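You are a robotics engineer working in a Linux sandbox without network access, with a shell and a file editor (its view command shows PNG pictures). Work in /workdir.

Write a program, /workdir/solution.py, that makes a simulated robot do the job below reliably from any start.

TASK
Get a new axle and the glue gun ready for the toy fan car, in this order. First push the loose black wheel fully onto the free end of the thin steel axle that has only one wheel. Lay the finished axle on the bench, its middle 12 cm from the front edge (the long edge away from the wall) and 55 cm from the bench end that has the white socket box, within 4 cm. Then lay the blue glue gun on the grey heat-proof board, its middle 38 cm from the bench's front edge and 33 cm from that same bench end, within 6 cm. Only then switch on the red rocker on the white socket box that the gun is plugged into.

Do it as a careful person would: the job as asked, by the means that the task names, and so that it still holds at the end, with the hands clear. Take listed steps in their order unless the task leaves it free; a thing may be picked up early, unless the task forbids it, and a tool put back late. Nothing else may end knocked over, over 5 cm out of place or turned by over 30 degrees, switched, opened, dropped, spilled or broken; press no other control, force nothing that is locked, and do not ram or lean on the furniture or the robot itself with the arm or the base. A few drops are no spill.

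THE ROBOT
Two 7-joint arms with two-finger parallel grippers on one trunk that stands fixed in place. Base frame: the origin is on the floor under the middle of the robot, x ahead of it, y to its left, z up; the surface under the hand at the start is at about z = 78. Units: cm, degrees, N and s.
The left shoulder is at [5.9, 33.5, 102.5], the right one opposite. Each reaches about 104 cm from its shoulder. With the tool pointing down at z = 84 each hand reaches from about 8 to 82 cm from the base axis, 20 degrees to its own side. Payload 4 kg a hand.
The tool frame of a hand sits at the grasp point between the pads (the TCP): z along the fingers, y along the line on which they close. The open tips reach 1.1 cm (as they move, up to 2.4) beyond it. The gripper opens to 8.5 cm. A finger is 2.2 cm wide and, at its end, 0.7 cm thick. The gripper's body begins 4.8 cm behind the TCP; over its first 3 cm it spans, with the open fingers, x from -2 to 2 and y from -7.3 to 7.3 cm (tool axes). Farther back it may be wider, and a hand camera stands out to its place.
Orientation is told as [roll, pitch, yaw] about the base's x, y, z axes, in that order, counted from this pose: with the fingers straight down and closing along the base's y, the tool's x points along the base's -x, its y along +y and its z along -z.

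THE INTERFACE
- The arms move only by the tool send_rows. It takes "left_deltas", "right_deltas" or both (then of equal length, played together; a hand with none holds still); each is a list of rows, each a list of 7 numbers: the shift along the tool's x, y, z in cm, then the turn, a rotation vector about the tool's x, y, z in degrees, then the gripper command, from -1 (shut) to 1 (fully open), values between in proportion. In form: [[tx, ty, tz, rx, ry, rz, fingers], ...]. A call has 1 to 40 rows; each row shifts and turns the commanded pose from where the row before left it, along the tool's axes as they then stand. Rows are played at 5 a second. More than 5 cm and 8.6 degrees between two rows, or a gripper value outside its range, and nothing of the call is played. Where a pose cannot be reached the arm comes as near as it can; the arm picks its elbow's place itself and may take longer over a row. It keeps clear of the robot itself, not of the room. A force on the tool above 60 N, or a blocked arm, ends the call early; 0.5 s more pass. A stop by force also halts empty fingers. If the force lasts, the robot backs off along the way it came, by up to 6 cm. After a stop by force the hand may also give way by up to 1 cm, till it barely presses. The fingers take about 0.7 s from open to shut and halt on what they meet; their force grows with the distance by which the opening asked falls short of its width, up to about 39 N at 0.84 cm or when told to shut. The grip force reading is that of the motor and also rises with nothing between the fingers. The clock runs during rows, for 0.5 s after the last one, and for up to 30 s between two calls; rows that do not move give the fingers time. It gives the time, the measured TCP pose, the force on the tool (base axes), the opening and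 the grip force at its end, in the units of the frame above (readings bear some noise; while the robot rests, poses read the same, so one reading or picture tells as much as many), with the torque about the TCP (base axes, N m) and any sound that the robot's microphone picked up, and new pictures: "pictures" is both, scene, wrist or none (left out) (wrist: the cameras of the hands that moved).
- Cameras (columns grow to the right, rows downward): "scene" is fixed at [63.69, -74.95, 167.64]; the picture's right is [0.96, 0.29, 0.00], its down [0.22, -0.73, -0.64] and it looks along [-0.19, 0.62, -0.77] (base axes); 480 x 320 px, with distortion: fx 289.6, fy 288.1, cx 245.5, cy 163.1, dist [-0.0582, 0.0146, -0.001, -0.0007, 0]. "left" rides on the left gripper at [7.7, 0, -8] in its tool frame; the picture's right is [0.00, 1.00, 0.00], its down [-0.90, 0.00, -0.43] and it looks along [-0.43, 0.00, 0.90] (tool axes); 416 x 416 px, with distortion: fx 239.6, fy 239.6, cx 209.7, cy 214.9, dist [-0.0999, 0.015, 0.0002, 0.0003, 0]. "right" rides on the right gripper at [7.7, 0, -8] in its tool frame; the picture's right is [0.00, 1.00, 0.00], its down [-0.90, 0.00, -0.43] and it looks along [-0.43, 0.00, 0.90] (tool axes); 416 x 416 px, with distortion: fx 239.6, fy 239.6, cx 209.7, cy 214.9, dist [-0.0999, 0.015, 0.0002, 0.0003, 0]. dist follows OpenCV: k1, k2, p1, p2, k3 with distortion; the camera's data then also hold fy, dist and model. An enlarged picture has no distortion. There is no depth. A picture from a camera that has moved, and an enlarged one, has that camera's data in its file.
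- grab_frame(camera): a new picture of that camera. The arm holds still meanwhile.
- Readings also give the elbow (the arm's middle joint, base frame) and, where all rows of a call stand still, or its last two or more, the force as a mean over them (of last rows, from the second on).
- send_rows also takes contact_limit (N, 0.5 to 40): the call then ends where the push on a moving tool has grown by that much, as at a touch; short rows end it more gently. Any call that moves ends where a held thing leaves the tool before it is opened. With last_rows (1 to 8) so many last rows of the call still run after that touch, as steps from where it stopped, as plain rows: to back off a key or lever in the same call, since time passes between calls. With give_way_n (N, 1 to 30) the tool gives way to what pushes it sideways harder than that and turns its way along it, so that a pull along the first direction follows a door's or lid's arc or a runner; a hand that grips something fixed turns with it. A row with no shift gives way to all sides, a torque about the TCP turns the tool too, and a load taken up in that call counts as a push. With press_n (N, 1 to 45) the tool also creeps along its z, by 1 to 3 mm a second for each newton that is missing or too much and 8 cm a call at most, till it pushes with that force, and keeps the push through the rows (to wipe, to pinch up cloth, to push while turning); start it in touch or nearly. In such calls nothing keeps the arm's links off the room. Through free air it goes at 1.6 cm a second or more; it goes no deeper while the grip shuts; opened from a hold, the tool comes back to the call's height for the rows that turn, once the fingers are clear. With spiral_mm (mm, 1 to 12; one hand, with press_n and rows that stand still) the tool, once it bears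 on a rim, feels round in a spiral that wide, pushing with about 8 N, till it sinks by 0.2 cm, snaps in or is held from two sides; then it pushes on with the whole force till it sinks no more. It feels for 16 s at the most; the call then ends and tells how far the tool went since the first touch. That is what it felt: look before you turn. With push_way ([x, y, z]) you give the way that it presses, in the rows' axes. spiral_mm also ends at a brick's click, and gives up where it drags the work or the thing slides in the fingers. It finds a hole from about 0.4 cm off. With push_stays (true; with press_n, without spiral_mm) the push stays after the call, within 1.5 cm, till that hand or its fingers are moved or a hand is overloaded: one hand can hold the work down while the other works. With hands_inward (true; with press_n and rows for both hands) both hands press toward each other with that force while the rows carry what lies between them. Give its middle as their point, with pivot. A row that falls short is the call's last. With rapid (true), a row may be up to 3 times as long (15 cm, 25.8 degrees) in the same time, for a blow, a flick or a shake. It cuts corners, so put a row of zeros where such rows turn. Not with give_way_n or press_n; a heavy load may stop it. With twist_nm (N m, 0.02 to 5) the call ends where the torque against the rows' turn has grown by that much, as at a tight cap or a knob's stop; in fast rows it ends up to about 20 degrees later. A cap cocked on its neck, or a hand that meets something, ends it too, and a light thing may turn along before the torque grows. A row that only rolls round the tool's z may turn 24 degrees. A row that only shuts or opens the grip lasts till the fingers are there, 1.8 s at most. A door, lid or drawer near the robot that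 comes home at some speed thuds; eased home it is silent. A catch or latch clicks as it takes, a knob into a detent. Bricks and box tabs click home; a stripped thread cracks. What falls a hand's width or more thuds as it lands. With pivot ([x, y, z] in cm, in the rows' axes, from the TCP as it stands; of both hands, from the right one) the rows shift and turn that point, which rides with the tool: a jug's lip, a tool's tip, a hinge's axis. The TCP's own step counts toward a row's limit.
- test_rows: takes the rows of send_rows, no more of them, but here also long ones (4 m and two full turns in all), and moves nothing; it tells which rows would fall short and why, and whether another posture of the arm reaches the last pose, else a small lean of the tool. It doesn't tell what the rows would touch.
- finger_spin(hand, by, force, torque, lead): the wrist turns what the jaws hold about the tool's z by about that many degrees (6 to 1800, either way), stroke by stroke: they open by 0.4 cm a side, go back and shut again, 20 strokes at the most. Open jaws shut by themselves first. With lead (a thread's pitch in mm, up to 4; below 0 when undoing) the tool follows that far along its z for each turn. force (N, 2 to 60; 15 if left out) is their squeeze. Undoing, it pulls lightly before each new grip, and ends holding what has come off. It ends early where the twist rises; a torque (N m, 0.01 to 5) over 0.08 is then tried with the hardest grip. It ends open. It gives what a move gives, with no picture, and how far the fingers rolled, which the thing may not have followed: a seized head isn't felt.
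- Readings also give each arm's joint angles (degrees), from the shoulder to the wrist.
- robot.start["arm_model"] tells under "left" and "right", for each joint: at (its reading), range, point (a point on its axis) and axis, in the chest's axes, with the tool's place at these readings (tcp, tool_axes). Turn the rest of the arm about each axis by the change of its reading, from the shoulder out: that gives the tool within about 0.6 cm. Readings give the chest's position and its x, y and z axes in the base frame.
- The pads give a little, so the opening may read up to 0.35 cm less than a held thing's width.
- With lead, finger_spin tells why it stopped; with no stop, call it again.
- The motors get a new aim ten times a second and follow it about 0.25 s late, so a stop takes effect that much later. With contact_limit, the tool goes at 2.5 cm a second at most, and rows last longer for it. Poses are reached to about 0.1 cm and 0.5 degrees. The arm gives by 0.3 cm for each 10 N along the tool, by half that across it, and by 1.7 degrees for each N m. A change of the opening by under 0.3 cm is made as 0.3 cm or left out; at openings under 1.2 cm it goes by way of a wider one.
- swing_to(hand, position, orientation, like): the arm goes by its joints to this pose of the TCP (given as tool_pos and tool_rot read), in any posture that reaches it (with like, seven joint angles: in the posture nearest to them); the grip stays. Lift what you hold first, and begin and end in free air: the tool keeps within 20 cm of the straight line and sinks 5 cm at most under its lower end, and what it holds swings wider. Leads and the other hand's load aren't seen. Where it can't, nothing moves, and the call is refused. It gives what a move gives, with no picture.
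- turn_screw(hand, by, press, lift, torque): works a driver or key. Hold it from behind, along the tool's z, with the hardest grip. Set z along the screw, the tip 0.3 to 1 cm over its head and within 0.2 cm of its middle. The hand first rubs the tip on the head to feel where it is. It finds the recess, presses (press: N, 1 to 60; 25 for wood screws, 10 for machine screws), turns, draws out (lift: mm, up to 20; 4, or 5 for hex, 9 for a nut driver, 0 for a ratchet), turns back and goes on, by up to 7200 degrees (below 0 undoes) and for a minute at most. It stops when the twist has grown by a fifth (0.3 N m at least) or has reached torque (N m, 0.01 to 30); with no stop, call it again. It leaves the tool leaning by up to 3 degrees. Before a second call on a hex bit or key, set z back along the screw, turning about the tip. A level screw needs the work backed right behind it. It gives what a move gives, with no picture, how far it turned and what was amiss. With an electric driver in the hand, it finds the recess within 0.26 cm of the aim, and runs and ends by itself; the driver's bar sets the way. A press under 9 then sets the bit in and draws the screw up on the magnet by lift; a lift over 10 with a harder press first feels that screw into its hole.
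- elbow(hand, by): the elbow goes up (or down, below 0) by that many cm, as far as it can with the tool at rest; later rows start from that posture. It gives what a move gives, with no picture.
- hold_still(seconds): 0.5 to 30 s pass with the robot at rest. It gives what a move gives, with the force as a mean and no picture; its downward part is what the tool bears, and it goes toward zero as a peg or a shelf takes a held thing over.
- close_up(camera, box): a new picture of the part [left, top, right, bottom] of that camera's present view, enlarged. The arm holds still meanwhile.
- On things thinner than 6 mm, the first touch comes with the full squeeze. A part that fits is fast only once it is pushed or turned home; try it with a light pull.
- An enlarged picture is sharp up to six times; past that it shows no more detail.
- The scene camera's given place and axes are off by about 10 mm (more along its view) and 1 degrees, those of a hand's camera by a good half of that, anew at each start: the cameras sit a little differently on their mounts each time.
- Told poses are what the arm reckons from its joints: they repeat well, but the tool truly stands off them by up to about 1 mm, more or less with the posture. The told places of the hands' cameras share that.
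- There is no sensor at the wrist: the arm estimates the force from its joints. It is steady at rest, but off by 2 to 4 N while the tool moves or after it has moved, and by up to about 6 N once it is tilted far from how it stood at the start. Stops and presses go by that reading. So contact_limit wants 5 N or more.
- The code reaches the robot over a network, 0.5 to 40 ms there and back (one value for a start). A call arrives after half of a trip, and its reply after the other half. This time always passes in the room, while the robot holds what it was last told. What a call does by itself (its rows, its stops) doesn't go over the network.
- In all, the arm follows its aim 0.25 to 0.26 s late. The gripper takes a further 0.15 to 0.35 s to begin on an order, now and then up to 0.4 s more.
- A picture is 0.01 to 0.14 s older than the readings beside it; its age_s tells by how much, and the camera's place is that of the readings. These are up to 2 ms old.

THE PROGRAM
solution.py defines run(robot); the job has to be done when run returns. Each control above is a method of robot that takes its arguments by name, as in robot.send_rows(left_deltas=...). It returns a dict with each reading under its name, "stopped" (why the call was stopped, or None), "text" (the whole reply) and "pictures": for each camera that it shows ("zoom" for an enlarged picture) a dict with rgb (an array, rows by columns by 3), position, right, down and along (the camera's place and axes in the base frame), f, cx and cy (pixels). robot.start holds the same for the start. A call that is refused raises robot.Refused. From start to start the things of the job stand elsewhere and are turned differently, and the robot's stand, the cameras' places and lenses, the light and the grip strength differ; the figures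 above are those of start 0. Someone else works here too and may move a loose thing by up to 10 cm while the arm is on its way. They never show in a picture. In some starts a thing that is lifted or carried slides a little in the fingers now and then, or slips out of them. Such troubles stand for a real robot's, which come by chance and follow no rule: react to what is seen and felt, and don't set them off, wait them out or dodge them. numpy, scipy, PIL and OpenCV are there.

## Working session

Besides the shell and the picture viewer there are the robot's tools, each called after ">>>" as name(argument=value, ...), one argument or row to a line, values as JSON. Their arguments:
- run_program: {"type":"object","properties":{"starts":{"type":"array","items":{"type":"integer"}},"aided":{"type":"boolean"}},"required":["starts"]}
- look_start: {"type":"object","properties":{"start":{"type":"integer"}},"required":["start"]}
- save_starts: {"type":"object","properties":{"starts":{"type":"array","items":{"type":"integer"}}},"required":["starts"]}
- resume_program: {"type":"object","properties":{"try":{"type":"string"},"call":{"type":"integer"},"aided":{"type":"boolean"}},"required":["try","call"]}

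Start 0 reads:
time: 0.0
left_tool_pos: [41.2, 20.41, 112.56]
left_tool_rot: [0.0, 0.1, 0.0]
left_force: [0.0, 0.0, 0.0]
left_torque: [0.0, 0.0, 0.0]
left_finger_gap: 8.51
left_gripper_force: 0.0
left_joint angles: [-11.2, 11.2, -38.5, 81.9, 6.9, 89.3, 153.2]
left_elbow: [13.49, 35.2, 143.81]
right_tool_pos: [35.98, -11.0, 115.63]
right_tool_rot: [0.0, 0.0, -0.1]
right_force: [0.0, 0.0, 0.0]
right_torque: [0.0, 0.0, 0.0]
right_finger_gap: 8.51
right_gripper_force: 0.2
right_joint angles: [32.5, 8.1, -4.3, 77.5, 0.6, 94.4, 143.2]
right_elbow: [11.2, -30.3, 144.1]
chest position: [0.0, 0.01, 102.5]
chest axes: [[1.0, 0.0, 0.0], [0.0, 1.0, 0.0], [0.0, 0.0, 1.0]]
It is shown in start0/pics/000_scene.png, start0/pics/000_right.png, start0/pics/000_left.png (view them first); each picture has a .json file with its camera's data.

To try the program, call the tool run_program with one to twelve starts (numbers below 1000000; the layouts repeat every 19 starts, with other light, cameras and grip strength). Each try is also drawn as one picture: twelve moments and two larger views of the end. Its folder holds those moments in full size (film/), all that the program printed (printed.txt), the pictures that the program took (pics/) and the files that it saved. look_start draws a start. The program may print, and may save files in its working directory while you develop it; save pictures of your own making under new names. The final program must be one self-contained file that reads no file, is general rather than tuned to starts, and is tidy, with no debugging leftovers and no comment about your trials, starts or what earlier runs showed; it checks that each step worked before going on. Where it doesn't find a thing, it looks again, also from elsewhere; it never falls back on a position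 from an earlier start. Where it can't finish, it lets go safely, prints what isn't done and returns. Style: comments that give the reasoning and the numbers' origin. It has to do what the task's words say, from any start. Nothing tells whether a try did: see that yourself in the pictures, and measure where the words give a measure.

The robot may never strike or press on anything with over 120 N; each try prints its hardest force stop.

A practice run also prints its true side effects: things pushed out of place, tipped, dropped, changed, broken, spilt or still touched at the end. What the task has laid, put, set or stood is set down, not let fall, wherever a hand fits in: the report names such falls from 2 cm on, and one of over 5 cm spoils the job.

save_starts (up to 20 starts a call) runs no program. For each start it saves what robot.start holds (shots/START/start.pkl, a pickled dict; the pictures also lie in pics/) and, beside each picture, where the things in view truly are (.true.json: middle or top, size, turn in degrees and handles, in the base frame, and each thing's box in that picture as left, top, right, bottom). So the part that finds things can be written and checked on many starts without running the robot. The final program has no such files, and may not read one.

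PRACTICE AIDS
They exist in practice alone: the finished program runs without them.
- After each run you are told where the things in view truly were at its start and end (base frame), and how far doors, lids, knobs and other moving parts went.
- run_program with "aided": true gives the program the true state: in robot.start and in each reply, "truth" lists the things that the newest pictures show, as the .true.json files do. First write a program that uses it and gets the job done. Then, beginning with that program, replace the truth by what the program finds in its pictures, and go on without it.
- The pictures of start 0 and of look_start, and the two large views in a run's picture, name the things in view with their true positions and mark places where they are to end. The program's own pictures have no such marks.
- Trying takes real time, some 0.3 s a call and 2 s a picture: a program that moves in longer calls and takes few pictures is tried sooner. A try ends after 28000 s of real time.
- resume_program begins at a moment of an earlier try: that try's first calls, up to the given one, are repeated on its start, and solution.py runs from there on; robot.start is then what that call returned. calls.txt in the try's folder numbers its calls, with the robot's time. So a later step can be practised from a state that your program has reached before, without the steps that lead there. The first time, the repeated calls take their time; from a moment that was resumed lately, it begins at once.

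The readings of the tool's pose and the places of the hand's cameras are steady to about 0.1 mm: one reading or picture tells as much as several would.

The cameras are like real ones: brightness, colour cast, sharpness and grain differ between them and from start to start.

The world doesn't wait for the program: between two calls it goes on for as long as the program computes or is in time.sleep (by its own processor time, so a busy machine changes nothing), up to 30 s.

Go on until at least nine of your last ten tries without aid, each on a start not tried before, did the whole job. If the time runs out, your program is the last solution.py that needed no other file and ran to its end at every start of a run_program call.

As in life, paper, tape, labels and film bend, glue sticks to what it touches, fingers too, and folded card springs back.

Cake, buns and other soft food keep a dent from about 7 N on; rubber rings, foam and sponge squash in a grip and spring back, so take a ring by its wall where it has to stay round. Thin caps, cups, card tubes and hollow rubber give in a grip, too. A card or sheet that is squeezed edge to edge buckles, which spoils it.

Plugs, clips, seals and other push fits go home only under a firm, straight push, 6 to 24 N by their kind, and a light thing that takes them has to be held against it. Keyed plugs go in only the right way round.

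```bash
cd /workdir; ls -laR . | head -50; cat start0/pics/*.json; nproc; free -g; python3 -V; python3 -c "import cv2, scipy, numpy; print(cv2.__version__, scipy.__version__, numpy.__version__)"
```

```text
.:
total 16
drwxr-xr-x  4 agent agent 4096 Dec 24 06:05 .
drwxr-xr-x 22 root  root  4096 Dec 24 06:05 ..
drwxr-xr-x  2 agent agent 4096 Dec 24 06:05 pics
drwxr-xr-x  3 agent agent 4096 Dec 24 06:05 start0

./pics:
total 8
drwxr-xr-x 2 agent agent 4096 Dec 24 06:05 .
drwxr-xr-x 4 agent agent 4096 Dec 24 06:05 ..

./start0:
total 12
drwxr-xr-x 3 agent agent 4096 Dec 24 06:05 .
drwxr-xr-x 4 agent agent 4096 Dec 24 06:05 ..
drwxr-xr-x 2 agent agent 4096 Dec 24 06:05 pics

./start0/pics:
total 740
drwxr-xr-x 2 agent agent   4096 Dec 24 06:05 .
drwxr-xr-x 3 agent agent   4096 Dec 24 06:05 ..
-rw-r--r-- 1 agent agent    268 Jan  1  1970 000_left.json
-rw-r--r-- 1 agent agent 247228 Jan  1  1970 000_left.png
-rw-r--r-- 1 agent agent    270 Jan  1  1970 000_right.json
-rw-r--r-- 1 agent agent 275743 Jan  1  1970 000_right.png
-rw-r--r-- 1 agent agent    274 Jan  1  1970 000_scene.json
-rw-r--r-- 1 agent agent 204899 Jan  1  1970 000_scene.png
{"position": [33.5, 20.42, 120.49], "right": [0.0008, 1.0, 0.0016], "down": [0.9028, -0.0015, 0.4301], "along": [0.4301, 0.001, -0.9028], "f": 239.6, "cx": 209.7, "cy": 214.9, "fy": 239.6, "dist": [-0.0999, 0.015, 0.0002, 0.0003, 0], "model": "radial", "age_s": 0.014}{"position": [28.33, -11.01, 123.56], "right": [0.0014, 1.0, 0.0015], "down": [0.9022, -0.002, 0.4314], "along": [0.4314, 0.0007, -0.9022], "f": 239.6, "cx": 209.7, "cy": 214.9, "fy": 239.6, "dist": [-0.0999, 0.015, 0.0002, 0.0003, 0], "model": "radial", "age_s": 0.029}{"position": [63.69, -74.95, 167.64], "right": [0.9559, 0.2936, 0.0], "down": [0.2247, -0.7316, -0.6436], "along":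 [-0.189, 0.6152, -0.7654], "f": 289.6, "cx": 245.5, "cy": 163.1, "fy": 288.1, "dist": [-0.0582, 0.0146, -0.001, -0.0007, 0], "model": "radial", "age_s": 0.016}2
               total        used        free      shared  buff/cache   available
Mem:               3           0           3           0           0           3
Swap:              0           0           0
Python 3.13.15
4.12.0 1.16.1 2.3.5
```

View /workdir/start0/pics/000_scene.png

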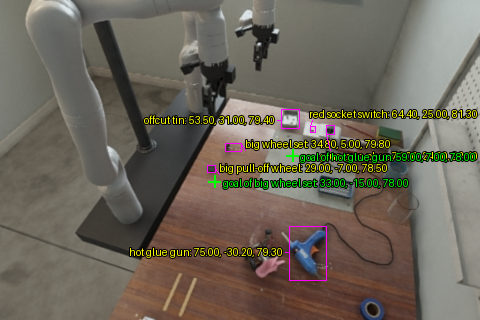

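View /workdir/start0/pics/000_right.png

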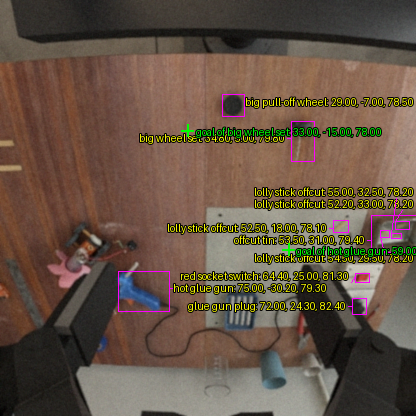

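View /workdir/start0/pics/000_left.png

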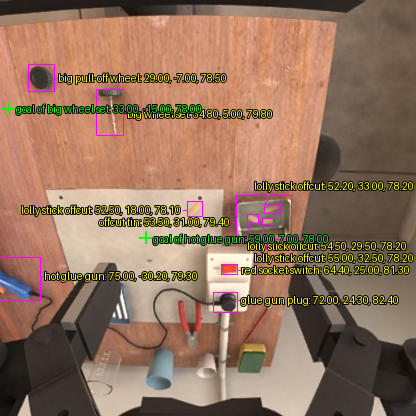

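>>> save_starts(
  starts=[0,1,2,3,4,5,6,7,8,9,10,11,12,13,14,15,16,17,18],
)

```text
shots/0: start.pkl, pics/000_scene.true.json, pics/000_right.true.json, pics/000_left.true.json
shots/1: start.pkl, pics/000_scene.true.json, pics/000_right.true.json, pics/000_left.true.json
shots/2: start.pkl, pics/000_scene.true.json, pics/000_right.true.json, pics/000_left.true.json
shots/3: start.pkl, pics/000_scene.true.json, pics/000_right.true.json, pics/000_left.true.json
shots/4: start.pkl, pics/000_scene.true.json, pics/000_right.true.json, pics/000_left.true.json
shots/5: start.pkl, pics/000_scene.true.json, pics/000_right.true.json, pics/000_left.true.json
shots/6: start.pkl, pics/000_scene.true.json, pics/000_right.true.json, pics/000_left.true.json
shots/7: start.pkl, pics/000_scene.true.json, pics/000_right.true.json, pics/000_left.true.json
shots/8: start.pkl, pics/000_scene.true.json, pics/000_right.true.json, pics/000_left.true.json
shots/9: start.pkl, pics/000_scene.true.json, pics/000_right.true.json, pics/000_left.true.json
shots/10: start.pkl, pics/000_scene.true.json, pics/000_right.true.json, pics/000_left.true.json
shots/11: start.pkl, pics/000_scene.true.json, pics/000_right.true.json, pics/000_left.true.json
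shots/12: start.pkl, pics/000_scene.true.json, pics/000_right.true.json, pics/000_left.true.json
shots/13: start.pkl, pics/000_scene.true.json, pics/000_right.true.json, pics/000_left.true.json
shots/14: start.pkl, pics/000_scene.true.json, pics/000_right.true.json, pics/000_left.true.json
shots/15: start.pkl, pics/000_scene.true.json, pics/000_right.true.json, pics/000_left.true.json
shots/16: start.pkl, pics/000_scene.true.json, pics/000_right.true.json, pics/000_left.true.json
shots/17: start.pkl, pics/000_scene.true.json, pics/000_right.true.json, pics/000_left.true.json
shots/18: start.pkl, pics/000_scene.true.json, pics/000_right.true.json, pics/000_left.true.json
```

```bash
cd /workdir; ls shots/0 shots/0/pics; cat shots/0/pics/000_left.true.json; echo; cat shots/0/pics/000_scene.true.json; echo; python3 -c "
import pickle
d=pickle.load(open('shots/0/start.pkl','rb'))
for k,v in d.items():
    if k=='pictures':
        for c,p in v.items(): print(c,{a:(b if a!='rgb' else b.shape) for a,b in p.items()})
    else: print(k,repr(v))
"
```

```text
shots/0:
pics
start.pkl

shots/0/pics:
000_left.json
000_left.png
000_left.true.json
000_right.json
000_right.png
000_right.true.json
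000_scene.json
000_scene.png
000_scene.true.json
{"time_s": 0.0, "things": [{"name": "big wheel set", "centre": [34.8, 5.0, 79.8], "size": [3.6, 3.6, 6.9], "yaw": -90.0, "tilt": 90, "foot_top_z": [78.0, 81.6], "box": [96, 89, 123, 135]}, {"name": "bench front strip", "top": [34.0, -35.0, 78.0], "size": [144.0, 24.0], "yaw": -90.0}, {"name": "hot glue gun", "centre": [75.0, -30.2, 79.3], "size": [14.0, 15.0, 2.8], "yaw": -39.0, "tilt": 0, "foot_top_z": [77.9, 80.8], "box": [-20, 257, 40, 300]}, {"name": "grey heat-proof board", "top": [59.0, 7.0, 78.0], "size": [32.0, 20.0], "yaw": -90.0}, {"name": "red socket switch", "centre": [64.4, 25.0, 81.3], "handles": [[64.4, 24.1, 81.9], [64.4, 26.1, 81.5]], "moves": "turns", "axis": [1.0, 0.0, 0.0], "pivot": [64.4, 25.0, 81.2], "now": -11.0, "shut_open": [-11.0, 11.0], "box": [221, 264, 237, 274]}, {"name": "lolly stick offcut", "centre": [52.5, 18.0, 78.1], "size": [3.5, 1.0, 0.2], "yaw": -40.0, "tilt": 0, "foot_top_z": [78.0, 78.2], "box": [187, 201, 202, 216]}, {"name": "offcut tin", "centre": [53.5, 31.0, 79.4], "size": [10.0, 7.5, 2.8], "yaw": -84.0, "tilt": 0, "foot_top_z": [78.0, 80.8], "box": [236, 195, 291, 239]}, {"name": "lolly stick offcut", "centre": [54.5, 29.5, 78.2], "size": [2.5, 1.0, 0.2], "yaw": -120.0, "tilt": 0, "foot_top_z": [78.1, 78.3], "box": [247, 214, 258, 223]}, {"name": "big pull-off wheel", "centre": [29.0, -7.0, 78.5], "size": [3.6, 3.6, 1.0], "yaw": -90.0, "tilt": 0, "foot_top_z": [78.0, 79.0], "box": [28, 64, 54, 91]}, {"name": "lolly stick offcut", "centre": [52.2, 33.0, 78.2], "size": [3.1, 1.0, 0.2], "yaw": -70.0, "tilt": 0, "foot_top_z": [78.1, 78.3], "box": [264, 204, 280, 213]}, {"name": "lolly stick offcut", "centre": [55.0, 32.5, 78.2], "size": [2.1, 1.0, 0.2], "yaw": -85.0, "tilt": 0, "foot_top_z":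 [78.1, 78.3], "box": [262, 218, 273, 224]}, {"name": "glue gun plug", "centre": [72.0, 24.3, 82.4], "size": [3.6, 5.0, 4.3], "yaw": 0.0, "tilt": 0, "foot_top_z": [80.3, 84.6], "box": [213, 292, 237, 312]}]}
{"time_s": 0.0, "things": [{"name": "big wheel set", "centre": [34.8, 5.0, 79.8], "size": [3.6, 3.6, 6.9], "yaw": -90.0, "tilt": 90, "foot_top_z": [78.0, 81.6], "box": [225, 143, 241, 151]}, {"name": "bench front strip", "top": [34.0, -35.0, 78.0], "size": [144.0, 24.0], "yaw": -90.0}, {"name": "hot glue gun", "centre": [75.0, -30.2, 79.3], "size": [14.0, 15.0, 2.8], "yaw": -39.0, "tilt": 0, "foot_top_z": [77.9, 80.8], "box": [289, 226, 326, 280]}, {"name": "grey heat-proof board", "top": [59.0, 7.0, 78.0], "size": [32.0, 20.0], "yaw": -90.0}, {"name": "red socket switch", "centre": [64.4, 25.0, 81.3], "handles": [[64.4, 24.1, 81.9], [64.4, 26.1, 81.5]], "moves": "turns", "axis": [1.0, 0.0, 0.0], "pivot": [64.4, 25.0, 81.2], "now": -11.0, "shut_open": [-11.0, 11.0], "box": [310, 126, 315, 132]}, {"name": "lolly stick offcut", "centre": [52.5, 18.0, 78.1], "size": [3.5, 1.0, 0.2], "yaw": -40.0, "tilt": 0, "foot_top_z": [78.0, 78.2]}, {"name": "offcut tin", "centre": [53.5, 31.0, 79.4], "size": [10.0, 7.5, 2.8], "yaw": -84.0, "tilt": 0, "foot_top_z": [78.0, 80.8], "box": [281, 109, 299, 128]}, {"name": "lolly stick offcut", "centre": [54.5, 29.5, 78.2], "size": [2.5, 1.0, 0.2], "yaw": -120.0, "tilt": 0, "foot_top_z": [78.1, 78.3]}, {"name": "big pull-off wheel", "centre": [29.0, -7.0, 78.5], "size": [3.6, 3.6, 1.0], "yaw": -90.0, "tilt": 0, "foot_top_z": [78.0, 79.0], "box": [207, 165, 215, 172]}, {"name": "lolly stick offcut", "centre": [52.2, 33.0, 78.2], "size": [3.1, 1.0, 0.2], "yaw": -70.0, "tilt": 0, "foot_top_z": [78.1, 78.3]}, {"name": "lolly stick offcut", "centre":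 [55.0, 32.5, 78.2], "size": [2.1, 1.0, 0.2], "yaw": -85.0, "tilt": 0, "foot_top_z": [78.1, 78.3]}, {"name": "glue gun plug", "centre": [72.0, 24.3, 82.4], "size": [3.6, 5.0, 4.3], "yaw": 0.0, "tilt": 0, "foot_top_z": [80.3, 84.6], "box": [326, 125, 334, 134]}]}
stopped None
text 'time: 0.0\nleft_tool_pos: [41.2, 20.41, 112.56]\nleft_tool_rot: [0.0, 0.1, 0.0]\nleft_force: [0.0, 0.0, 0.0]\nleft_torque: [0.0, 0.0, 0.0]\nleft_finger_gap: 8.51\nleft_gripper_force: 0.0\nleft_joint angles: [-11.2, 11.2, -38.5, 81.9, 6.9, 89.3, 153.2]\nleft_elbow: [13.49, 35.2, 143.81]\nright_tool_pos: [35.98, -11.0, 115.63]\nright_tool_rot: [0.0, 0.0, -0.1]\nright_force: [0.0, 0.0, 0.0]\nright_torque: [0.0, 0.0, 0.0]\nright_finger_gap: 8.51\nright_gripper_force: 0.2\nright_joint angles: [32.5, 8.1, -4.3, 77.5, 0.6, 94.4, 143.2]\nright_elbow: [11.2, -30.3, 144.1]\nchest position: [0.0, 0.01, 102.5]\nchest axes: [[1.0, 0.0, 0.0], [0.0, 1.0, 0.0], [0.0, 0.0, 1.0]]'
time 0.0
left_tool_pos [41.2, 20.41, 112.56]
left_tool_rot [0.0, 0.1, 0.0]
left_force [0.0, 0.0, 0.0]
left_torque [0.0, 0.0, 0.0]
left_finger_gap 8.51
left_gripper_force 0.0
left_joint angles [-11.2, 11.2, -38.5, 81.9, 6.9, 89.3, 153.2]
left_elbow [13.49, 35.2, 143.81]
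right_tool_pos [35.98, -11.0, 115.63]
right_tool_rot [0.0, 0.0, -0.1]
right_force [0.0, 0.0, 0.0]
right_torque [0.0, 0.0, 0.0]
right_finger_gap 8.51
right_gripper_force 0.2
right_joint angles [32.5, 8.1, -4.3, 77.5, 0.6, 94.4, 143.2]
right_elbow [11.2, -30.3, 144.1]
chest position [0.0, 0.01, 102.5]
chest axes [[1.0, 0.0, 0.0], [0.0, 1.0, 0.0], [0.0, 0.0, 1.0]]
scene {'position': array([ 63.69, -74.95, 167.64]), 'right': array([0.9559, 0.2936, 0.    ]), 'down': array([ 0.2247, -0.7316, -0.6436]), 'along': array([-0.189 ,  0.6152, -0.7654]), 'f': 289.6, 'cx': 245.5, 'cy': 163.1, 'fy': 288.1, 'dist': array([-0.0582,  0.0146, -0.001 , -0.0007,  0.    ]), 'model': 'radial', 'age_s': 0.016, 'rgb': (320, 480, 3)}
right {'position': array([ 28.33, -11.01, 123.56]), 'right': array([0.0014, 1.    , 0.0015]), 'down': array([ 0.9022, -0.002 ,  0.4314]), 'along': array([ 4.314e-01,  7.000e-04, -9.022e-01]), 'f': 239.6, 'cx': 209.7, 'cy': 214.9, 'fy': 239.6, 'dist': array([-0.0999,  0.015 ,  0.0002,  0.0003,  0.    ]), 'model': 'radial', 'age_s': 0.029, 'rgb': (416, 416, 3)}
left {'position': array([ 33.5 ,  20.42, 120.49]), 'right': array([8.0e-04, 1.0e+00, 1.6e-03]), 'down': array([ 0.9028, -0.0015,  0.4301]), 'along': array([ 0.4301,  0.001 , -0.9028]), 'f': 239.6, 'cx': 209.7, 'cy': 214.9, 'fy': 239.6, 'dist': array([-0.0999,  0.015 ,  0.0002,  0.0003,  0.    ]), 'model': 'radial', 'age_s': 0.014, 'rgb': (416, 416, 3)}
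arm_model {'left': {'at': [-11.25, 11.17, -38.52, 81.95, 6.92, 89.33, 153.19], 'range': [[-175.0, 175.0], [-126.0, 126.0], [-175.0, 175.0], [2.0, 145.0], [-175.0, 175.0], [-117.0, 117.0], [-175.0, 175.0]], 'point': [[6.0, 33.0, -12.84], [5.9, 33.53, 0.0], [9.77, 34.95, 20.64], [13.48, 35.18, 41.36], [31.8, 25.2, 41.17], [41.24, 20.41, 41.03], [41.22, 20.39, 24.29]], 'axis': [[0.0, 0.0, -1.0], [-0.195, 0.9808, 0.0], [0.1901, 0.0378, 0.981], [0.4467, 0.8865, -0.1207], [0.8923, -0.4514, -0.0127], [0.4514, 0.8923, -0.0003], [-0.001, 0.0002, -1.0]], 'slides': [False, False, False, False, False, False, False], 'tcp': [41.2, 20.4, 10.08], 'tool_axes': [[-1.0, 0.0004, 0.001], [0.0004, 1.0, 0.0002], [-0.001, 0.0002, -1.0]]}, 'right': {'at': [32.52, 8.1, -4.3, 77.47, 0.62, 94.43, 143.21], 'range': [[-175.0, 175.0], [-126.0, 126.0], [-175.0, 175.0], [2.0, 145.0], [-175.0, 175.0], [-117.0, 117.0], [-175.0, 175.0]], 'point': [[6.0, -33.0, -12.84], [6.29, -33.45, 0.0], [9.13, -32.4, 20.83], [11.25, -30.29, 41.66], [27.52, -17.36, 43.29], [35.97, -11.03, 44.11], [35.97, -11.01, 27.36]], 'axis': [[0.0, 0.0, 1.0], [-0.5376, 0.8432, 0.0], [-0.1188, -0.0757, -0.99], [-0.5987, 0.8009, 0.0106], [-0.799, -0.5963, -0.0776], [-0.5981, 0.8015, -0.0002], [-0.0005, 0.0, 1.0]], 'slides': [False, False, False, False, False, False, False], 'tcp': [35.98, -11.01, 13.16], 'tool_axes': [[-1.0, 0.001, -0.0005], [0.001, 1.0, 0.0], [0.0005, 0.0, -1.0]]}}
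```

```bash
cd /workdir; mkdir -p dev; cat > dev/summ.py <<'E'
import json,pickle,glob,sys
import numpy as np
for s in range(19):
    T={}
    for c in ('scene','left','right'):
        for t in json.load(open(f'shots/{s}/pics/000_{c}.true.json'))['things']:
            T.setdefault(t['name'],t)
    d=pickle.load(open(f'shots/{s}/start.pkl','rb'))
    print('==',s,'L',d['left_tool_pos'],d['left_tool_rot'],'R',d['right_tool_pos'],d['right_tool_rot'],'scene',d['pictures']['scene']['position'], d['chest position'])
    for n,t in T.items():
        if 'lolly' in n: continue
        print('   ',n,t.get('centre',t.get('top')),t.get('size'),t.get('yaw'),t.get('tilt'),t.get('handles',''),t.get('axis',''),t.get('now',''))
E
python3 dev/summ.py
cat > dev/mont.py <<'E'
import cv2,numpy as np,sys
for c,name in (('scene','m_scene'),):
    ims=[cv2.imread(f'shots/{s}/pics/000_{c}.png') for s in range(19)]
    ims.append(ims[0]*0)
    for i,im in enumerate(ims): cv2.putText(im,str(i),(5,20),0,0.7,(0,255,255),2)
    cv2.imwrite(f'dev/{name}_a.png',np.vstack([np.hstack(ims[i:i+3]) for i in range(0,9,3)]))
    cv2.imwrite(f'dev/{name}_b.png',np.vstack([np.hstack(ims[i:i+3]) for i in range(9,18,3)]))
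E
python3 dev/mont.py
```

```text
== 0 L [41.2, 20.41, 112.56] [0.0, 0.1, 0.0] R [35.98, -11.0, 115.63] [0.0, 0.0, -0.1] scene [ 63.69 -74.95 167.64] [0.0, 0.01, 102.5]
    big wheel set [34.8, 5.0, 79.8] [3.6, 3.6, 6.9] -90.0 90   
    bench front strip [34.0, -35.0, 78.0] [144.0, 24.0] -90.0 None   
    hot glue gun [75.0, -30.2, 79.3] [14.0, 15.0, 2.8] -39.0 0   
    grey heat-proof board [59.0, 7.0, 78.0] [32.0, 20.0] -90.0 None   
    red socket switch [64.4, 25.0, 81.3] None None None [[64.4, 24.1, 81.9], [64.4, 26.1, 81.5]] [1.0, 0.0, 0.0] -11.0
    offcut tin [53.5, 31.0, 79.4] [10.0, 7.5, 2.8] -84.0 0   
    big pull-off wheel [29.0, -7.0, 78.5] [3.6, 3.6, 1.0] -90.0 0   
    glue gun plug [72.0, 24.3, 82.4] [3.6, 5.0, 4.3] 0.0 0   
== 1 L [34.59, 14.94, 117.47] [-0.1, 0.0, 0.1] R [44.02, -13.21, 112.74] [-0.2, 0.0, 0.0] scene [ 78.45  51.02 171.4 ] [-0.0, 0.01, 102.47]
    big wheel set [34.8, 5.0, 79.8] [3.6, 3.6, 6.9] -90.0 90   
    bench front strip [34.0, -35.0, 78.0] [144.0, 24.0] -90.0 None   
    hot glue gun [78.1, -25.7, 79.3] [14.0, 15.0, 2.8] 91.0 1   
    grey heat-proof board [59.0, 7.0, 78.0] [32.0, 20.0] -90.0 None   
    red socket switch [64.4, 25.0, 81.3] None None None [[64.4, 24.1, 81.9], [64.4, 26.1, 81.5]] [1.0, 0.0, 0.0] -11.0
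    big pull-off wheel [29.0, -7.0, 78.5] [3.6, 3.6, 1.0] -90.0 0   
    wired switch rocker [57.6, -28.0, 79.3] None None None [[57.2, -28.2, 79.6], [58.0, -27.8, 79.4]] [0.48, -0.87, 0.0] -12.0
    wired rocker switch [57.7, -28.2, 78.7] [2.1, 1.9, 1.3] -151.0 0   
    red motor wire [58.7, -33.4, 81.0] None None None   
    battery clip [55.2, -35.1, 80.6] [2.6, 1.4, 1.1] -139.0 95   
    fan car [57.4, -38.3, 82.0] [5.4, 5.2, 7.3] -139.0 95   
    front car wheels [55.4, -36.3, 79.4] None None None  [0.75, 0.66, 0.0] -0.1
    pink car propeller [61.0, -40.9, 83.1] None None None  [0.69, -0.73, -0.01] -0.0
    rear car wheels [58.4, -38.9, 79.8] None None None  [0.75, 0.66, 0.0] -0.1
== 2 L [37.38, 26.8, 116.03] [0.0, 0.0, 0.0] R [45.31, -7.73, 107.79] [0.0, 0.0, 0.0] scene [ 87.85  50.15 170.25] [-0.01, -0.01, 102.48]
    big wheel set [34.8, 10.0, 79.8] [3.6, 3.6, 6.9] -90.0 90   
    bench front strip [34.0, -30.0, 78.0] [144.0, 24.0] -90.0 None   
    hot glue gun [77.6, -12.8, 79.3] [14.0, 15.0, 2.8] -171.0 1   
    grey heat-proof board [59.0, 12.0, 78.0] [32.0, 20.0] -90.0 None   
    red socket switch [64.4, 30.0, 81.3] None None None [[64.4, 29.1, 81.9], [64.4, 31.1, 81.5]] [1.0, 0.0, 0.0] -11.0
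    big pull-off wheel [29.0, -2.0, 78.5] [3.6, 3.6, 1.0] -90.0 0   
    wired switch rocker [57.6, -23.0, 79.3] None None None [[57.2, -23.2, 79.6], [58.0, -22.8, 79.4]] [0.48, -0.87, 0.0] -12.0
    wired rocker switch [57.7, -23.2, 78.7] [2.1, 1.9, 1.3] -151.0 0   
    black and grey motor wire [57.8, -29.9, 82.8] None None None   
    red motor wire [58.7, -28.4, 81.0] None None None   
    battery clip [55.2, -30.1, 80.6] [2.6, 1.4, 1.1] -139.0 95   
    front car wheels [55.4, -31.3, 79.4] None None None  [0.75, 0.66, 0.0] -0.1
    fan car [57.4, -33.3, 82.0] [5.4, 5.2, 7.3] -139.0 95   
    glue gun wire stand [73.0, -10.5, 79.4] None None None [[72.4, -11.4, 79.3]] [0.0, -0.01, 1.0] 0.0
    rear car wheels [58.4, -33.9, 79.8] None None None  [0.75, 0.66, 0.0] -0.1
    pink car propeller [61.0, -35.9, 83.1] None None None  [0.69, -0.73, -0.01] -0.0
== 3 L [40.06, 22.54, 111.87] [0.0, 0.0, 0.0] R [43.26, -15.48, 110.72] [0.0, 0.0, 0.0] scene [ 29.77  68.44 163.01] [0.01, 0.01, 102.49]
    big wheel set [39.8, 10.0, 79.8] [3.6, 3.6, 6.9] -90.0 90   
    bench front strip [39.0, -30.0, 78.0] [144.0, 24.0] -90.0 None   
    hot glue gun [77.0, -19.9, 79.3] [14.0, 15.0, 2.8] 179.0 1   
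    grey heat-proof board [64.0, 12.0, 78.0] [32.0, 20.0] -90.0 None   
    red socket switch [69.4, 30.0, 81.3] None None None [[69.4, 29.1, 81.9], [69.4, 31.1, 81.5]] [1.0, 0.0, 0.0] -11.0
    big pull-off wheel [34.0, -2.0, 78.5] [3.6, 3.6, 1.0] -90.0 0   
    battery clip [60.2, -30.1, 80.6] [2.6, 1.4, 1.1] -139.0 95   
    wired switch rocker [62.6, -23.0, 79.3] None None None [[62.2, -23.2, 79.6], [63.0, -22.8, 79.4]] [0.48, -0.87, 0.0] -12.0
    wired rocker switch [62.7, -23.2, 78.7] [2.1, 1.9, 1.3] -151.0 0   
    red motor wire [63.7, -28.4, 81.0] None None None   
    front car wheels [60.4, -31.3, 79.4] None None None  [0.75, 0.66, 0.0] -0.1
    fan car [62.4, -33.3, 82.0] [5.4, 5.2, 7.3] -139.0 95   
    offcut tin [58.5, 36.0, 79.4] [10.0, 7.5, 2.8] -84.0 0   
== 4 L [35.88, 11.14, 117.1] [0.0, 0.0, -0.1] R [42.53, -17.58, 115.25] [0.1, -0.3, 0.0] scene [ 79.79  59.78 161.81] [0.01, -0.0, 102.47]
    big wheel set [34.8, 0.0, 79.8] [3.6, 3.6, 6.9] -90.0 90   
    bench front strip [34.0, -40.0, 78.0] [144.0, 24.0] -90.0 None   
    hot glue gun [79.4, -25.2, 79.3] [14.0, 15.0, 2.8] 154.0 1   
    grey heat-proof board [59.0, 2.0, 78.0] [32.0, 20.0] -90.0 None   
    red socket switch [64.4, 20.0, 81.3] None None None [[64.4, 19.1, 81.9], [64.4, 21.1, 81.5]] [1.0, 0.0, 0.0] -11.0
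    big pull-off wheel [29.0, -12.0, 78.5] [3.6, 3.6, 1.0] -90.0 0   
    wired switch rocker [57.6, -33.0, 79.3] None None None [[57.2, -33.2, 79.6], [58.0, -32.8, 79.4]] [0.48, -0.87, 0.0] -12.0
    wired rocker switch [57.7, -33.2, 78.7] [2.1, 1.9, 1.3] -151.0 0   
    red motor wire [58.7, -38.4, 81.0] None None None   
    battery clip [55.2, -40.1, 80.6] [2.6, 1.4, 1.1] -139.0 95   
    fan car [57.4, -43.3, 82.0] [5.4, 5.2, 7.3] -139.0 95   
    offcut tin [53.5, 26.0, 79.4] [10.0, 7.5, 2.8] -84.0 0   
    front car wheels [55.4, -41.3, 79.4] None None None  [0.75, 0.66, 0.0] -0.1
== 5 L [41.32, 20.23, 107.54] [0.0, -0.1, 0.0] R [43.1, -16.03, 109.37] [0.0, -0.1, 0.0] scene [ 94.34  19.37 167.73] [-0.0, -0.0, 102.46]
    big wheel set [34.8, 5.0, 79.8] [3.6, 3.6, 6.9] -90.0 90   
    bench front strip [34.0, -35.0, 78.0] [144.0, 24.0] -90.0 None   
    hot glue gun [67.2, -17.4, 79.3] [14.0, 15.0, 2.8] 2.0 0   
    grey heat-proof board [59.0, 7.0, 78.0] [32.0, 20.0] -90.0 None   
    red socket switch [64.4, 25.0, 81.3] None None None [[64.4, 24.1, 81.9], [64.4, 26.1, 81.5]] [1.0, 0.0, 0.0] -11.0
    offcut tin [53.5, 31.0, 79.4] [10.0, 7.5, 2.8] -84.0 0   
    big pull-off wheel [29.0, -7.0, 78.5] [3.6, 3.6, 1.0] -90.0 0   
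    loaded glue stick [60.0, -23.6, 79.4] None None None  [1.0, 0.04, 0.0] 0.0
    wired switch rocker [57.6, -28.0, 79.3] None None None [[57.2, -28.2, 79.6], [58.0, -27.8, 79.4]] [0.48, -0.87, 0.0] -12.0
    wired rocker switch [57.7, -28.2, 78.7] [2.1, 1.9, 1.3] -151.0 0   
    battery clip [55.2, -35.1, 80.6] [2.6, 1.4, 1.1] -139.0 95   
    red motor wire [58.7, -33.4, 81.0] None None None   
== 6 L [43.07, 16.08, 113.39] [0.0, 0.0, 0.0] R [41.82, -19.09, 110.94] [0.0, -0.1, -0.1] scene [ 81.73 -58.99 172.55] [0.01, 0.01, 102.47]
    big wheel set [39.8, 5.0, 79.8] [3.6, 3.6, 6.9] -90.0 90   
    bench front strip [39.0, -35.0, 78.0] [144.0, 24.0] -90.0 None   
    hot glue gun [83.3, -23.3, 79.3] [14.0, 15.0, 2.8] 25.0 1   
    grey heat-proof board [64.0, 7.0, 78.0] [32.0, 20.0] -90.0 None   
    red socket switch [69.4, 25.0, 81.3] None None None [[69.4, 24.1, 81.9], [69.4, 26.1, 81.5]] [1.0, 0.0, 0.0] -11.0
    big pull-off wheel [34.0, -7.0, 78.5] [3.6, 3.6, 1.0] -90.0 0   
    wired switch rocker [62.6, -28.0, 79.3] None None None [[62.2, -28.2, 79.6], [63.0, -27.7, 79.4]] [0.48, -0.87, 0.0] -12.0
    battery clip [60.3, -35.1, 80.6] [2.6, 1.4, 1.1] -139.0 95   
    wired rocker switch [62.7, -28.2, 78.7] [2.1, 1.9, 1.3] -151.0 0   
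    red motor wire [63.7, -33.3, 81.0] None None None   
    front car wheels [60.4, -36.3, 79.4] None None None  [0.75, 0.66, 0.0] -0.1
    fan car [62.4, -38.3, 82.0] [5.4, 5.2, 7.3] -139.0 95   
    offcut tin [58.5, 31.0, 79.4] [10.0, 7.5, 2.8] -84.0 0   
== 7 L [41.28, 20.32, 111.16] [0.0, 0.0, 0.0] R [42.68, -17.1, 107.67] [0.0, 0.0, 0.0] scene [ 83.56 -64.85 162.89] [0.0, 0.0, 102.48]
    big wheel set [34.8, 5.0, 79.8] [3.6, 3.6, 6.9] -90.0 90   
    bench front strip [34.0, -35.0, 78.0] [144.0, 24.0] -90.0 None   
    hot glue gun [75.8, -22.8, 79.3] [14.0, 15.0, 2.8] 45.0 0   
    grey heat-proof board [59.0, 7.0, 78.0] [32.0, 20.0] -90.0 None   
    red socket switch [64.4, 25.0, 81.3] None None None [[64.4, 24.1, 81.9], [64.4, 26.1, 81.5]] [1.0, 0.0, 0.0] -11.0
    big pull-off wheel [29.0, -7.0, 78.5] [3.6, 3.6, 1.0] -90.0 0   
    wired switch rocker [57.6, -28.0, 79.3] None None None [[57.2, -28.2, 79.6], [58.0, -27.8, 79.4]] [0.48, -0.87, 0.0] -12.0
    wired rocker switch [57.7, -28.2, 78.7] [2.1, 1.9, 1.3] -151.0 0   
    battery clip [55.2, -35.1, 80.6] [2.6, 1.4, 1.1] -139.0 95   
    red motor wire [58.7, -33.4, 81.0] None None None   
    offcut tin [53.5, 31.0, 79.4] [10.0, 7.5, 2.8] -84.0 0   
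    front car wheels [55.4, -36.3, 79.4] None None None  [0.75, 0.66, 0.0] -0.1
    fan car [57.4, -38.3, 82.0] [5.4, 5.2, 7.3] -139.0 95   
== 8 L [34.84, 14.15, 116.81] [-0.2, -0.1, 0.0] R [42.42, -17.72, 114.29] [0.0, 0.0, 0.0] scene [ 27.05  77.82 149.89] [-0.01, -0.0, 102.48]
    big wheel set [34.8, 5.0, 79.8] [3.6, 3.6, 6.9] -90.0 90   
    bench front strip [34.0, -35.0, 78.0] [144.0, 24.0] -90.0 None   
    hot glue gun [81.2, -27.2, 79.3] [14.0, 15.0, 2.8] -84.0 1   
    grey heat-proof board [59.0, 7.0, 78.0] [32.0, 20.0] -90.0 None   
    red socket switch [64.4, 25.0, 81.3] None None None [[64.4, 24.1, 81.9], [64.4, 26.1, 81.5]] [1.0, 0.0, 0.0] -11.0
    wired switch rocker [57.6, -28.0, 79.3] None None None [[57.2, -28.2, 79.6], [58.0, -27.8, 79.4]] [0.48, -0.87, 0.0] -12.0
    big pull-off wheel [29.0, -7.0, 78.5] [3.6, 3.6, 1.0] -90.0 0   
    battery clip [55.2, -35.1, 80.6] [2.6, 1.4, 1.1] -139.0 95   
    wired rocker switch [57.7, -28.2, 78.7] [2.1, 1.9, 1.3] -151.0 0   
    red motor wire [58.7, -33.4, 81.0] None None None   
    fan car [57.4, -38.3, 82.0] [5.4, 5.2, 7.3] -139.0 95   
    front car wheels [55.4, -36.3, 79.4] None None None  [0.75, 0.66, 0.0] -0.1
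    pink car propeller [61.0, -40.9, 83.1] None None None  [0.69, -0.73, -0.01] -0.0
    rear car wheels [58.4, -38.9, 79.8] None None None  [0.75, 0.66, 0.0] -0.1
== 9 L [41.92, 18.88, 115.79] [0.0, 0.0, 0.0] R [46.79, -27.66, 109.3] [0.1, -0.1, 0.0] scene [ 85.86  90.78 174.13] [0.0, 0.0, 102.48]
    big wheel set [34.8, 0.0, 79.8] [3.6, 3.6, 6.9] -90.0 90   
    bench front strip [34.0, -40.0, 78.0] [144.0, 24.0] -90.0 None   
    hot glue gun [73.5, -31.9, 79.3] [14.0, 15.0, 2.8] 118.0 1   
    grey heat-proof board [59.0, 2.0, 78.0] [32.0, 20.0] -90.0 None   
    red socket switch [64.4, 20.0, 81.3] None None None [[64.4, 19.1, 81.9], [64.4, 21.1, 81.5]] [1.0, 0.0, 0.0] -11.0
    black and grey motor wire [57.8, -39.9, 82.8] None None None   
    wired switch rocker [57.6, -33.0, 79.3] None None None [[57.2, -33.2, 79.6], [58.0, -32.8, 79.4]] [0.48, -0.87, 0.0] -12.0
    battery clip [55.2, -40.1, 80.6] [2.6, 1.4, 1.1] -139.0 95   
    red motor wire [58.7, -38.4, 81.0] None None None   
    wired rocker switch [57.7, -33.2, 78.7] [2.1, 1.9, 1.3] -151.0 0   
    fan car [57.4, -43.3, 82.0] [5.4, 5.2, 7.3] -139.0 95   
    front car wheels [55.4, -41.3, 79.4] None None None  [0.75, 0.66, 0.0] -0.1
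    pink car propeller [61.0, -45.9, 83.1] None None None  [0.69, -0.73, -0.01] -0.0
    rear car wheels [58.4, -43.9, 79.8] None None None  [0.75, 0.66, 0.0] -0.1
    big pull-off wheel [29.0, -12.0, 78.5] [3.6, 3.6, 1.0] -90.0 0   
    offcut tin [53.5, 26.0, 79.4] [10.0, 7.5, 2.8] -84.0 0   
== 10 L [42.12, 18.53, 109.05] [0.0, 0.0, 0.0] R [39.09, -24.28, 114.87] [0.0, -0.1, -0.1] scene [ 91.1   35.71 171.19] [-0.0, 0.0, 102.47]
    big wheel set [34.8, 0.0, 79.8] [3.6, 3.6, 6.9] -90.0 90   
    bench front strip [34.0, -40.0, 78.0] [144.0, 24.0] -90.0 None   
    hot glue gun [74.7, -35.0, 79.3] [14.0, 15.0, 2.8] 162.0 1   
    grey heat-proof board [59.0, 2.0, 78.0] [32.0, 20.0] -90.0 None   
    red socket switch [64.4, 20.0, 81.3] None None None [[64.4, 19.1, 81.9], [64.4, 21.1, 81.5]] [1.0, 0.0, 0.0] -11.0
    offcut tin [53.5, 26.0, 79.4] [10.0, 7.5, 2.8] -84.0 0   
    glue gun plug [72.0, 19.3, 82.4] [3.6, 5.0, 4.3] 0.0 0   
    big pull-off wheel [29.0, -12.0, 78.5] [3.6, 3.6, 1.0] -90.0 0   
    battery clip [55.2, -40.1, 80.6] [2.6, 1.4, 1.1] -139.0 95   
    wired switch rocker [57.6, -33.0, 79.3] None None None [[57.2, -33.2, 79.6], [58.0, -32.8, 79.4]] [0.48, -0.87, 0.0] -12.0
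    red motor wire [58.7, -38.4, 81.0] None None None   
    wired rocker switch [57.7, -33.2, 78.7] [2.1, 1.9, 1.3] -151.0 0   
== 11 L [44.05, 13.22, 109.69] [0.0, 0.0, 0.0] R [41.53, -19.82, 114.92] [0.0, -0.1, 0.0] scene [ 45.07 -64.61 155.24] [0.02, 0.02, 102.48]
    big wheel set [34.8, 0.0, 79.8] [3.6, 3.6, 6.9] -90.0 90   
    bench front strip [34.0, -40.0, 78.0] [144.0, 24.0] -90.0 None   
    hot glue gun [60.2, -16.2, 79.3] [14.0, 15.0, 2.8] 89.0 1   
    grey heat-proof board [59.0, 2.0, 78.0] [32.0, 20.0] -90.0 None   
    red socket switch [64.4, 20.0, 81.3] None None None [[64.4, 19.1, 81.9], [64.4, 21.1, 81.5]] [1.0, 0.0, 0.0] -11.0
    offcut tin [53.5, 26.0, 79.4] [10.0, 7.5, 2.8] -84.0 0   
    glue gun plug [72.0, 19.3, 82.4] [3.6, 5.0, 4.3] 0.0 0   
    big pull-off wheel [29.0, -12.0, 78.5] [3.6, 3.6, 1.0] -90.0 0   
    glue gun trigger [62.2, -17.4, 79.3] None None None [[61.9, -16.8, 79.3]] [-0.01, 0.0, 1.0] -0.0
    wired switch rocker [57.6, -33.0, 79.3] None None None [[57.2, -33.2, 79.6], [58.0, -32.8, 79.4]] [0.48, -0.87, 0.0] -12.0
    wired rocker switch [57.7, -33.2, 78.7] [2.1, 1.9, 1.3] -151.0 0   
    battery clip [55.2, -40.1, 80.6] [2.6, 1.4, 1.1] -139.0 95   
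== 12 L [43.82, 13.79, 108.08] [0.0, 0.0, 0.0] R [41.79, -19.19, 108.5] [0.0, 0.1, -0.1] scene [ 82.    48.33 152.44] [0.0, 0.01, 102.48]
    big wheel set [34.8, 0.0, 79.8] [3.6, 3.6, 6.9] -90.0 90   
    bench front strip [34.0, -40.0, 78.0] [144.0, 24.0] -90.0 None   
    hot glue gun [58.4, -17.7, 79.3] [14.0, 15.0, 2.8] -60.0 0   
    grey heat-proof board [59.0, 2.0, 78.0] [32.0, 20.0] -90.0 None   
    red socket switch [64.4, 20.0, 81.3] None None None [[64.4, 19.1, 81.9], [64.4, 21.1, 81.5]] [1.0, 0.0, 0.0] -11.0
    loaded glue stick [49.5, -14.2, 79.4] None None None  [0.5, -0.87, 0.0] 0.0
    glue gun trigger [56.1, -17.6, 79.4] None None None [[56.6, -18.1, 79.4]] [0.01, 0.0, 1.0] -0.0
    offcut tin [53.5, 26.0, 79.4] [10.0, 7.5, 2.8] -84.0 0   
    big pull-off wheel [29.0, -12.0, 78.5] [3.6, 3.6, 1.0] -90.0 0   
    glue gun wire stand [57.9, -22.8, 79.4] None None None [[58.9, -23.1, 79.3]] [0.01, 0.0, 1.0] 0.0
    wired switch rocker [57.6, -33.0, 79.3] None None None [[57.2, -33.2, 79.6], [58.0, -32.8, 79.4]] [0.48, -0.87, 0.0] -12.0
    wired rocker switch [57.7, -33.2, 78.7] [2.1, 1.9, 1.3] -151.0 0   
== 13 L [41.8, 19.17, 107.85] [0.0, 0.0, 0.0] R [42.82, -16.79, 107.57] [0.0, 0.1, 0.0] scene [ 92.25 -68.28 156.4 ] [0.01, -0.01, 102.49]
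    big wheel set [39.8, 5.0, 79.8] [3.6, 3.6, 6.9] -90.0 90   
    bench front strip [39.0, -35.0, 78.0] [144.0, 24.0] -90.0 None   
    hot glue gun [83.1, -21.3, 79.3] [14.0, 15.0, 2.8] 114.0 1   
    grey heat-proof board [64.0, 7.0, 78.0] [32.0, 20.0] -90.0 None   
    red socket switch [69.4, 25.0, 81.3] None None None [[69.4, 24.1, 81.9], [69.4, 26.1, 81.5]] [1.0, 0.0, 0.0] -11.0
    big pull-off wheel [34.0, -7.0, 78.5] [3.6, 3.6, 1.0] -90.0 0   
    offcut tin [58.5, 31.0, 79.4] [10.0, 7.5, 2.8] -84.0 0   
    wired switch rocker [62.6, -28.0, 79.3] None None None [[62.2, -28.2, 79.6], [63.0, -27.8, 79.4]] [0.48, -0.87, 0.0] -12.0
    wired rocker switch [62.7, -28.2, 78.7] [2.1, 1.9, 1.3] -151.0 0   
    battery clip [60.2, -35.1, 80.6] [2.6, 1.4, 1.1] -139.0 95   
    front car wheels [60.4, -36.3, 79.4] None None None  [0.75, 0.66, 0.0] -0.1
    fan car [62.4, -38.3, 82.0] [5.4, 5.2, 7.3] -139.0 95   
== 14 L [41.91, 18.89, 110.15] [0.0, 0.0, 0.0] R [34.72, -14.49, 115.9] [0.0, 0.0, 0.0] scene [ 94.86 -25.45 171.05] [0.02, -0.02, 102.49]
    big wheel set [34.8, 5.0, 79.8] [3.6, 3.6, 6.9] -90.0 90   
    bench front strip [34.0, -35.0, 78.0] [144.0, 24.0] -90.0 None   
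    hot glue gun [72.2, -18.6, 79.3] [14.0, 15.0, 2.8] 82.0 1   
    grey heat-proof board [59.0, 7.0, 78.0] [32.0, 20.0] -90.0 None   
    red socket switch [64.4, 25.0, 81.3] None None None [[64.4, 24.1, 81.9], [64.4, 26.1, 81.5]] [1.0, 0.0, 0.0] -11.0
    offcut tin [53.5, 31.0, 79.4] [10.0, 7.5, 2.8] -84.0 0   
    big pull-off wheel [29.0, -7.0, 78.5] [3.6, 3.6, 1.0] -90.0 0   
    glue gun plug [72.0, 24.3, 82.4] [3.6, 5.0, 4.3] 0.0 0   
== 15 L [41.37, 20.15, 107.99] [0.0, -0.1, 0.0] R [34.61, -14.56, 116.54] [0.0, -0.1, 0.1] scene [  -0.17 -103.19  168.69] [-0.0, 0.01, 102.48]
    big wheel set [34.8, 5.0, 79.8] [3.6, 3.6, 6.9] -90.0 90   
    bench front strip [34.0, -35.0, 78.0] [144.0, 24.0] -90.0 None   
    hot glue gun [78.8, -19.7, 79.3] [14.0, 15.0, 2.8] -154.0 1   
    grey heat-proof board [59.0, 7.0, 78.0] [32.0, 20.0] -90.0 None   
    red socket switch [64.4, 25.0, 81.3] None None None [[64.4, 24.1, 81.9], [64.4, 26.1, 81.5]] [1.0, 0.0, 0.0] -11.0
    offcut tin [53.5, 31.0, 79.4] [10.0, 7.5, 2.8] -84.0 0   
    big pull-off wheel [29.0, -7.0, 78.5] [3.6, 3.6, 1.0] -90.0 0   
    glue gun plug [72.0, 24.3, 82.4] [3.6, 5.0, 4.3] 0.0 0   
== 16 L [38.9, 24.49, 114.65] [0.0, -0.1, 0.1] R [44.7, -10.87, 107.0] [0.0, 0.0, 0.0] scene [ 81.8  -73.68 143.28] [-0.01, -0.0, 102.5]
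    big wheel set [34.8, 5.0, 79.8] [3.6, 3.6, 6.9] -90.0 90   
    bench front strip [34.0, -35.0, 78.0] [144.0, 24.0] -90.0 None   
    hot glue gun [73.5, -18.5, 79.3] [14.0, 15.0, 2.8] -165.0 1   
    grey heat-proof board [59.0, 7.0, 78.0] [32.0, 20.0] -90.0 None   
    red socket switch [64.4, 25.0, 81.3] None None None [[64.4, 24.1, 81.9], [64.4, 26.1, 81.5]] [1.0, 0.0, 0.0] -11.0
    big pull-off wheel [29.0, -7.0, 78.5] [3.6, 3.6, 1.0] -90.0 0   
    wired switch rocker [57.6, -28.0, 79.3] None None None [[57.2, -28.2, 79.6], [58.0, -27.8, 79.4]] [0.48, -0.87, 0.0] -12.0
    wired rocker switch [57.7, -28.2, 78.7] [2.1, 1.9, 1.3] -151.0 0   
    black and grey motor wire [57.8, -34.9, 82.8] None None None   
    glue gun wire stand [68.7, -16.7, 79.4] None None None [[68.2, -17.6, 79.3]] [0.0, -0.01, 1.0] 0.0
    red motor wire [58.7, -33.4, 81.0] None None None   
    battery clip [55.2, -35.1, 80.6] [2.6, 1.4, 1.1] -139.0 95   
    front car wheels [55.4, -36.3, 79.4] None None None  [0.75, 0.66, 0.0] -0.1
    offcut tin [53.5, 31.0, 79.4] [10.0, 7.5, 2.8] -84.0 0   
    fan car [57.4, -38.3, 82.0] [5.4, 5.2, 7.3] -139.0 95   
== 17 L [44.92, 30.63, 111.79] [0.1, -0.2, -0.1] R [44.03, -13.18, 110.02] [0.0, 0.0, 0.1] scene [ 68.4  -66.85 159.81] [0.02, 0.02, 102.48]
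    big wheel set [39.8, 10.0, 79.8] [3.6, 3.6, 6.9] -90.0 90   
    bench front strip [39.0, -30.0, 78.0] [144.0, 24.0] -90.0 None   
    hot glue gun [79.1, -14.2, 79.3] [14.0, 15.0, 2.8] -133.0 1   
    grey heat-proof board [64.0, 12.0, 78.0] [32.0, 20.0] -90.0 None   
    red socket switch [69.4, 30.0, 81.3] None None None [[69.4, 29.1, 81.9], [69.4, 31.1, 81.5]] [1.0, 0.0, 0.0] -11.0
    big pull-off wheel [34.0, -2.0, 78.5] [3.6, 3.6, 1.0] -90.0 0   
    offcut tin [58.5, 36.0, 79.4] [10.0, 7.5, 2.8] -84.0 0   
    wired switch rocker [62.6, -23.0, 79.3] None None None [[62.2, -23.2, 79.6], [63.0, -22.8, 79.4]] [0.48, -0.87, 0.0] -12.0
    battery clip [60.2, -30.1, 80.6] [2.6, 1.4, 1.1] -139.0 95   
    wired rocker switch [62.7, -23.2, 78.7] [2.1, 1.9, 1.3] -151.0 0   
    front car wheels [60.4, -31.3, 79.4] None None None  [0.75, 0.66, 0.0] -0.1
    fan car [62.4, -33.3, 82.0] [5.4, 5.2, 7.3] -139.0 95   
== 18 L [37.19, 26.91, 113.72] [0.0, 0.1, -0.1] R [35.39, -12.67, 117.05] [0.0, 0.0, 0.1] scene [ 67.59 -57.07 174.31] [-0.0, -0.01, 102.48]
    big wheel set [34.8, 10.0, 79.8] [3.6, 3.6, 6.9] -90.0 90   
    bench front strip [34.0, -30.0, 78.0] [144.0, 24.0] -90.0 None   
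    hot glue gun [81.9, -16.8, 79.3] [14.0, 15.0, 2.8] -67.0 1   
    grey heat-proof board [59.0, 12.0, 78.0] [32.0, 20.0] -90.0 None   
    red socket switch [64.4, 30.0, 81.3] None None None [[64.4, 29.1, 81.9], [64.4, 31.1, 81.5]] [1.0, 0.0, 0.0] -11.0
    offcut tin [53.5, 36.0, 79.4] [10.0, 7.5, 2.8] -84.0 0   
    big pull-off wheel [29.0, -2.0, 78.5] [3.6, 3.6, 1.0] -90.0 0   
    battery clip [55.2, -30.1, 80.6] [2.6, 1.4, 1.1] -139.0 95   
    wired switch rocker [57.6, -23.0, 79.3] None None None [[57.2, -23.2, 79.6], [58.0, -22.8, 79.4]] [0.48, -0.87, 0.0] -12.0
```

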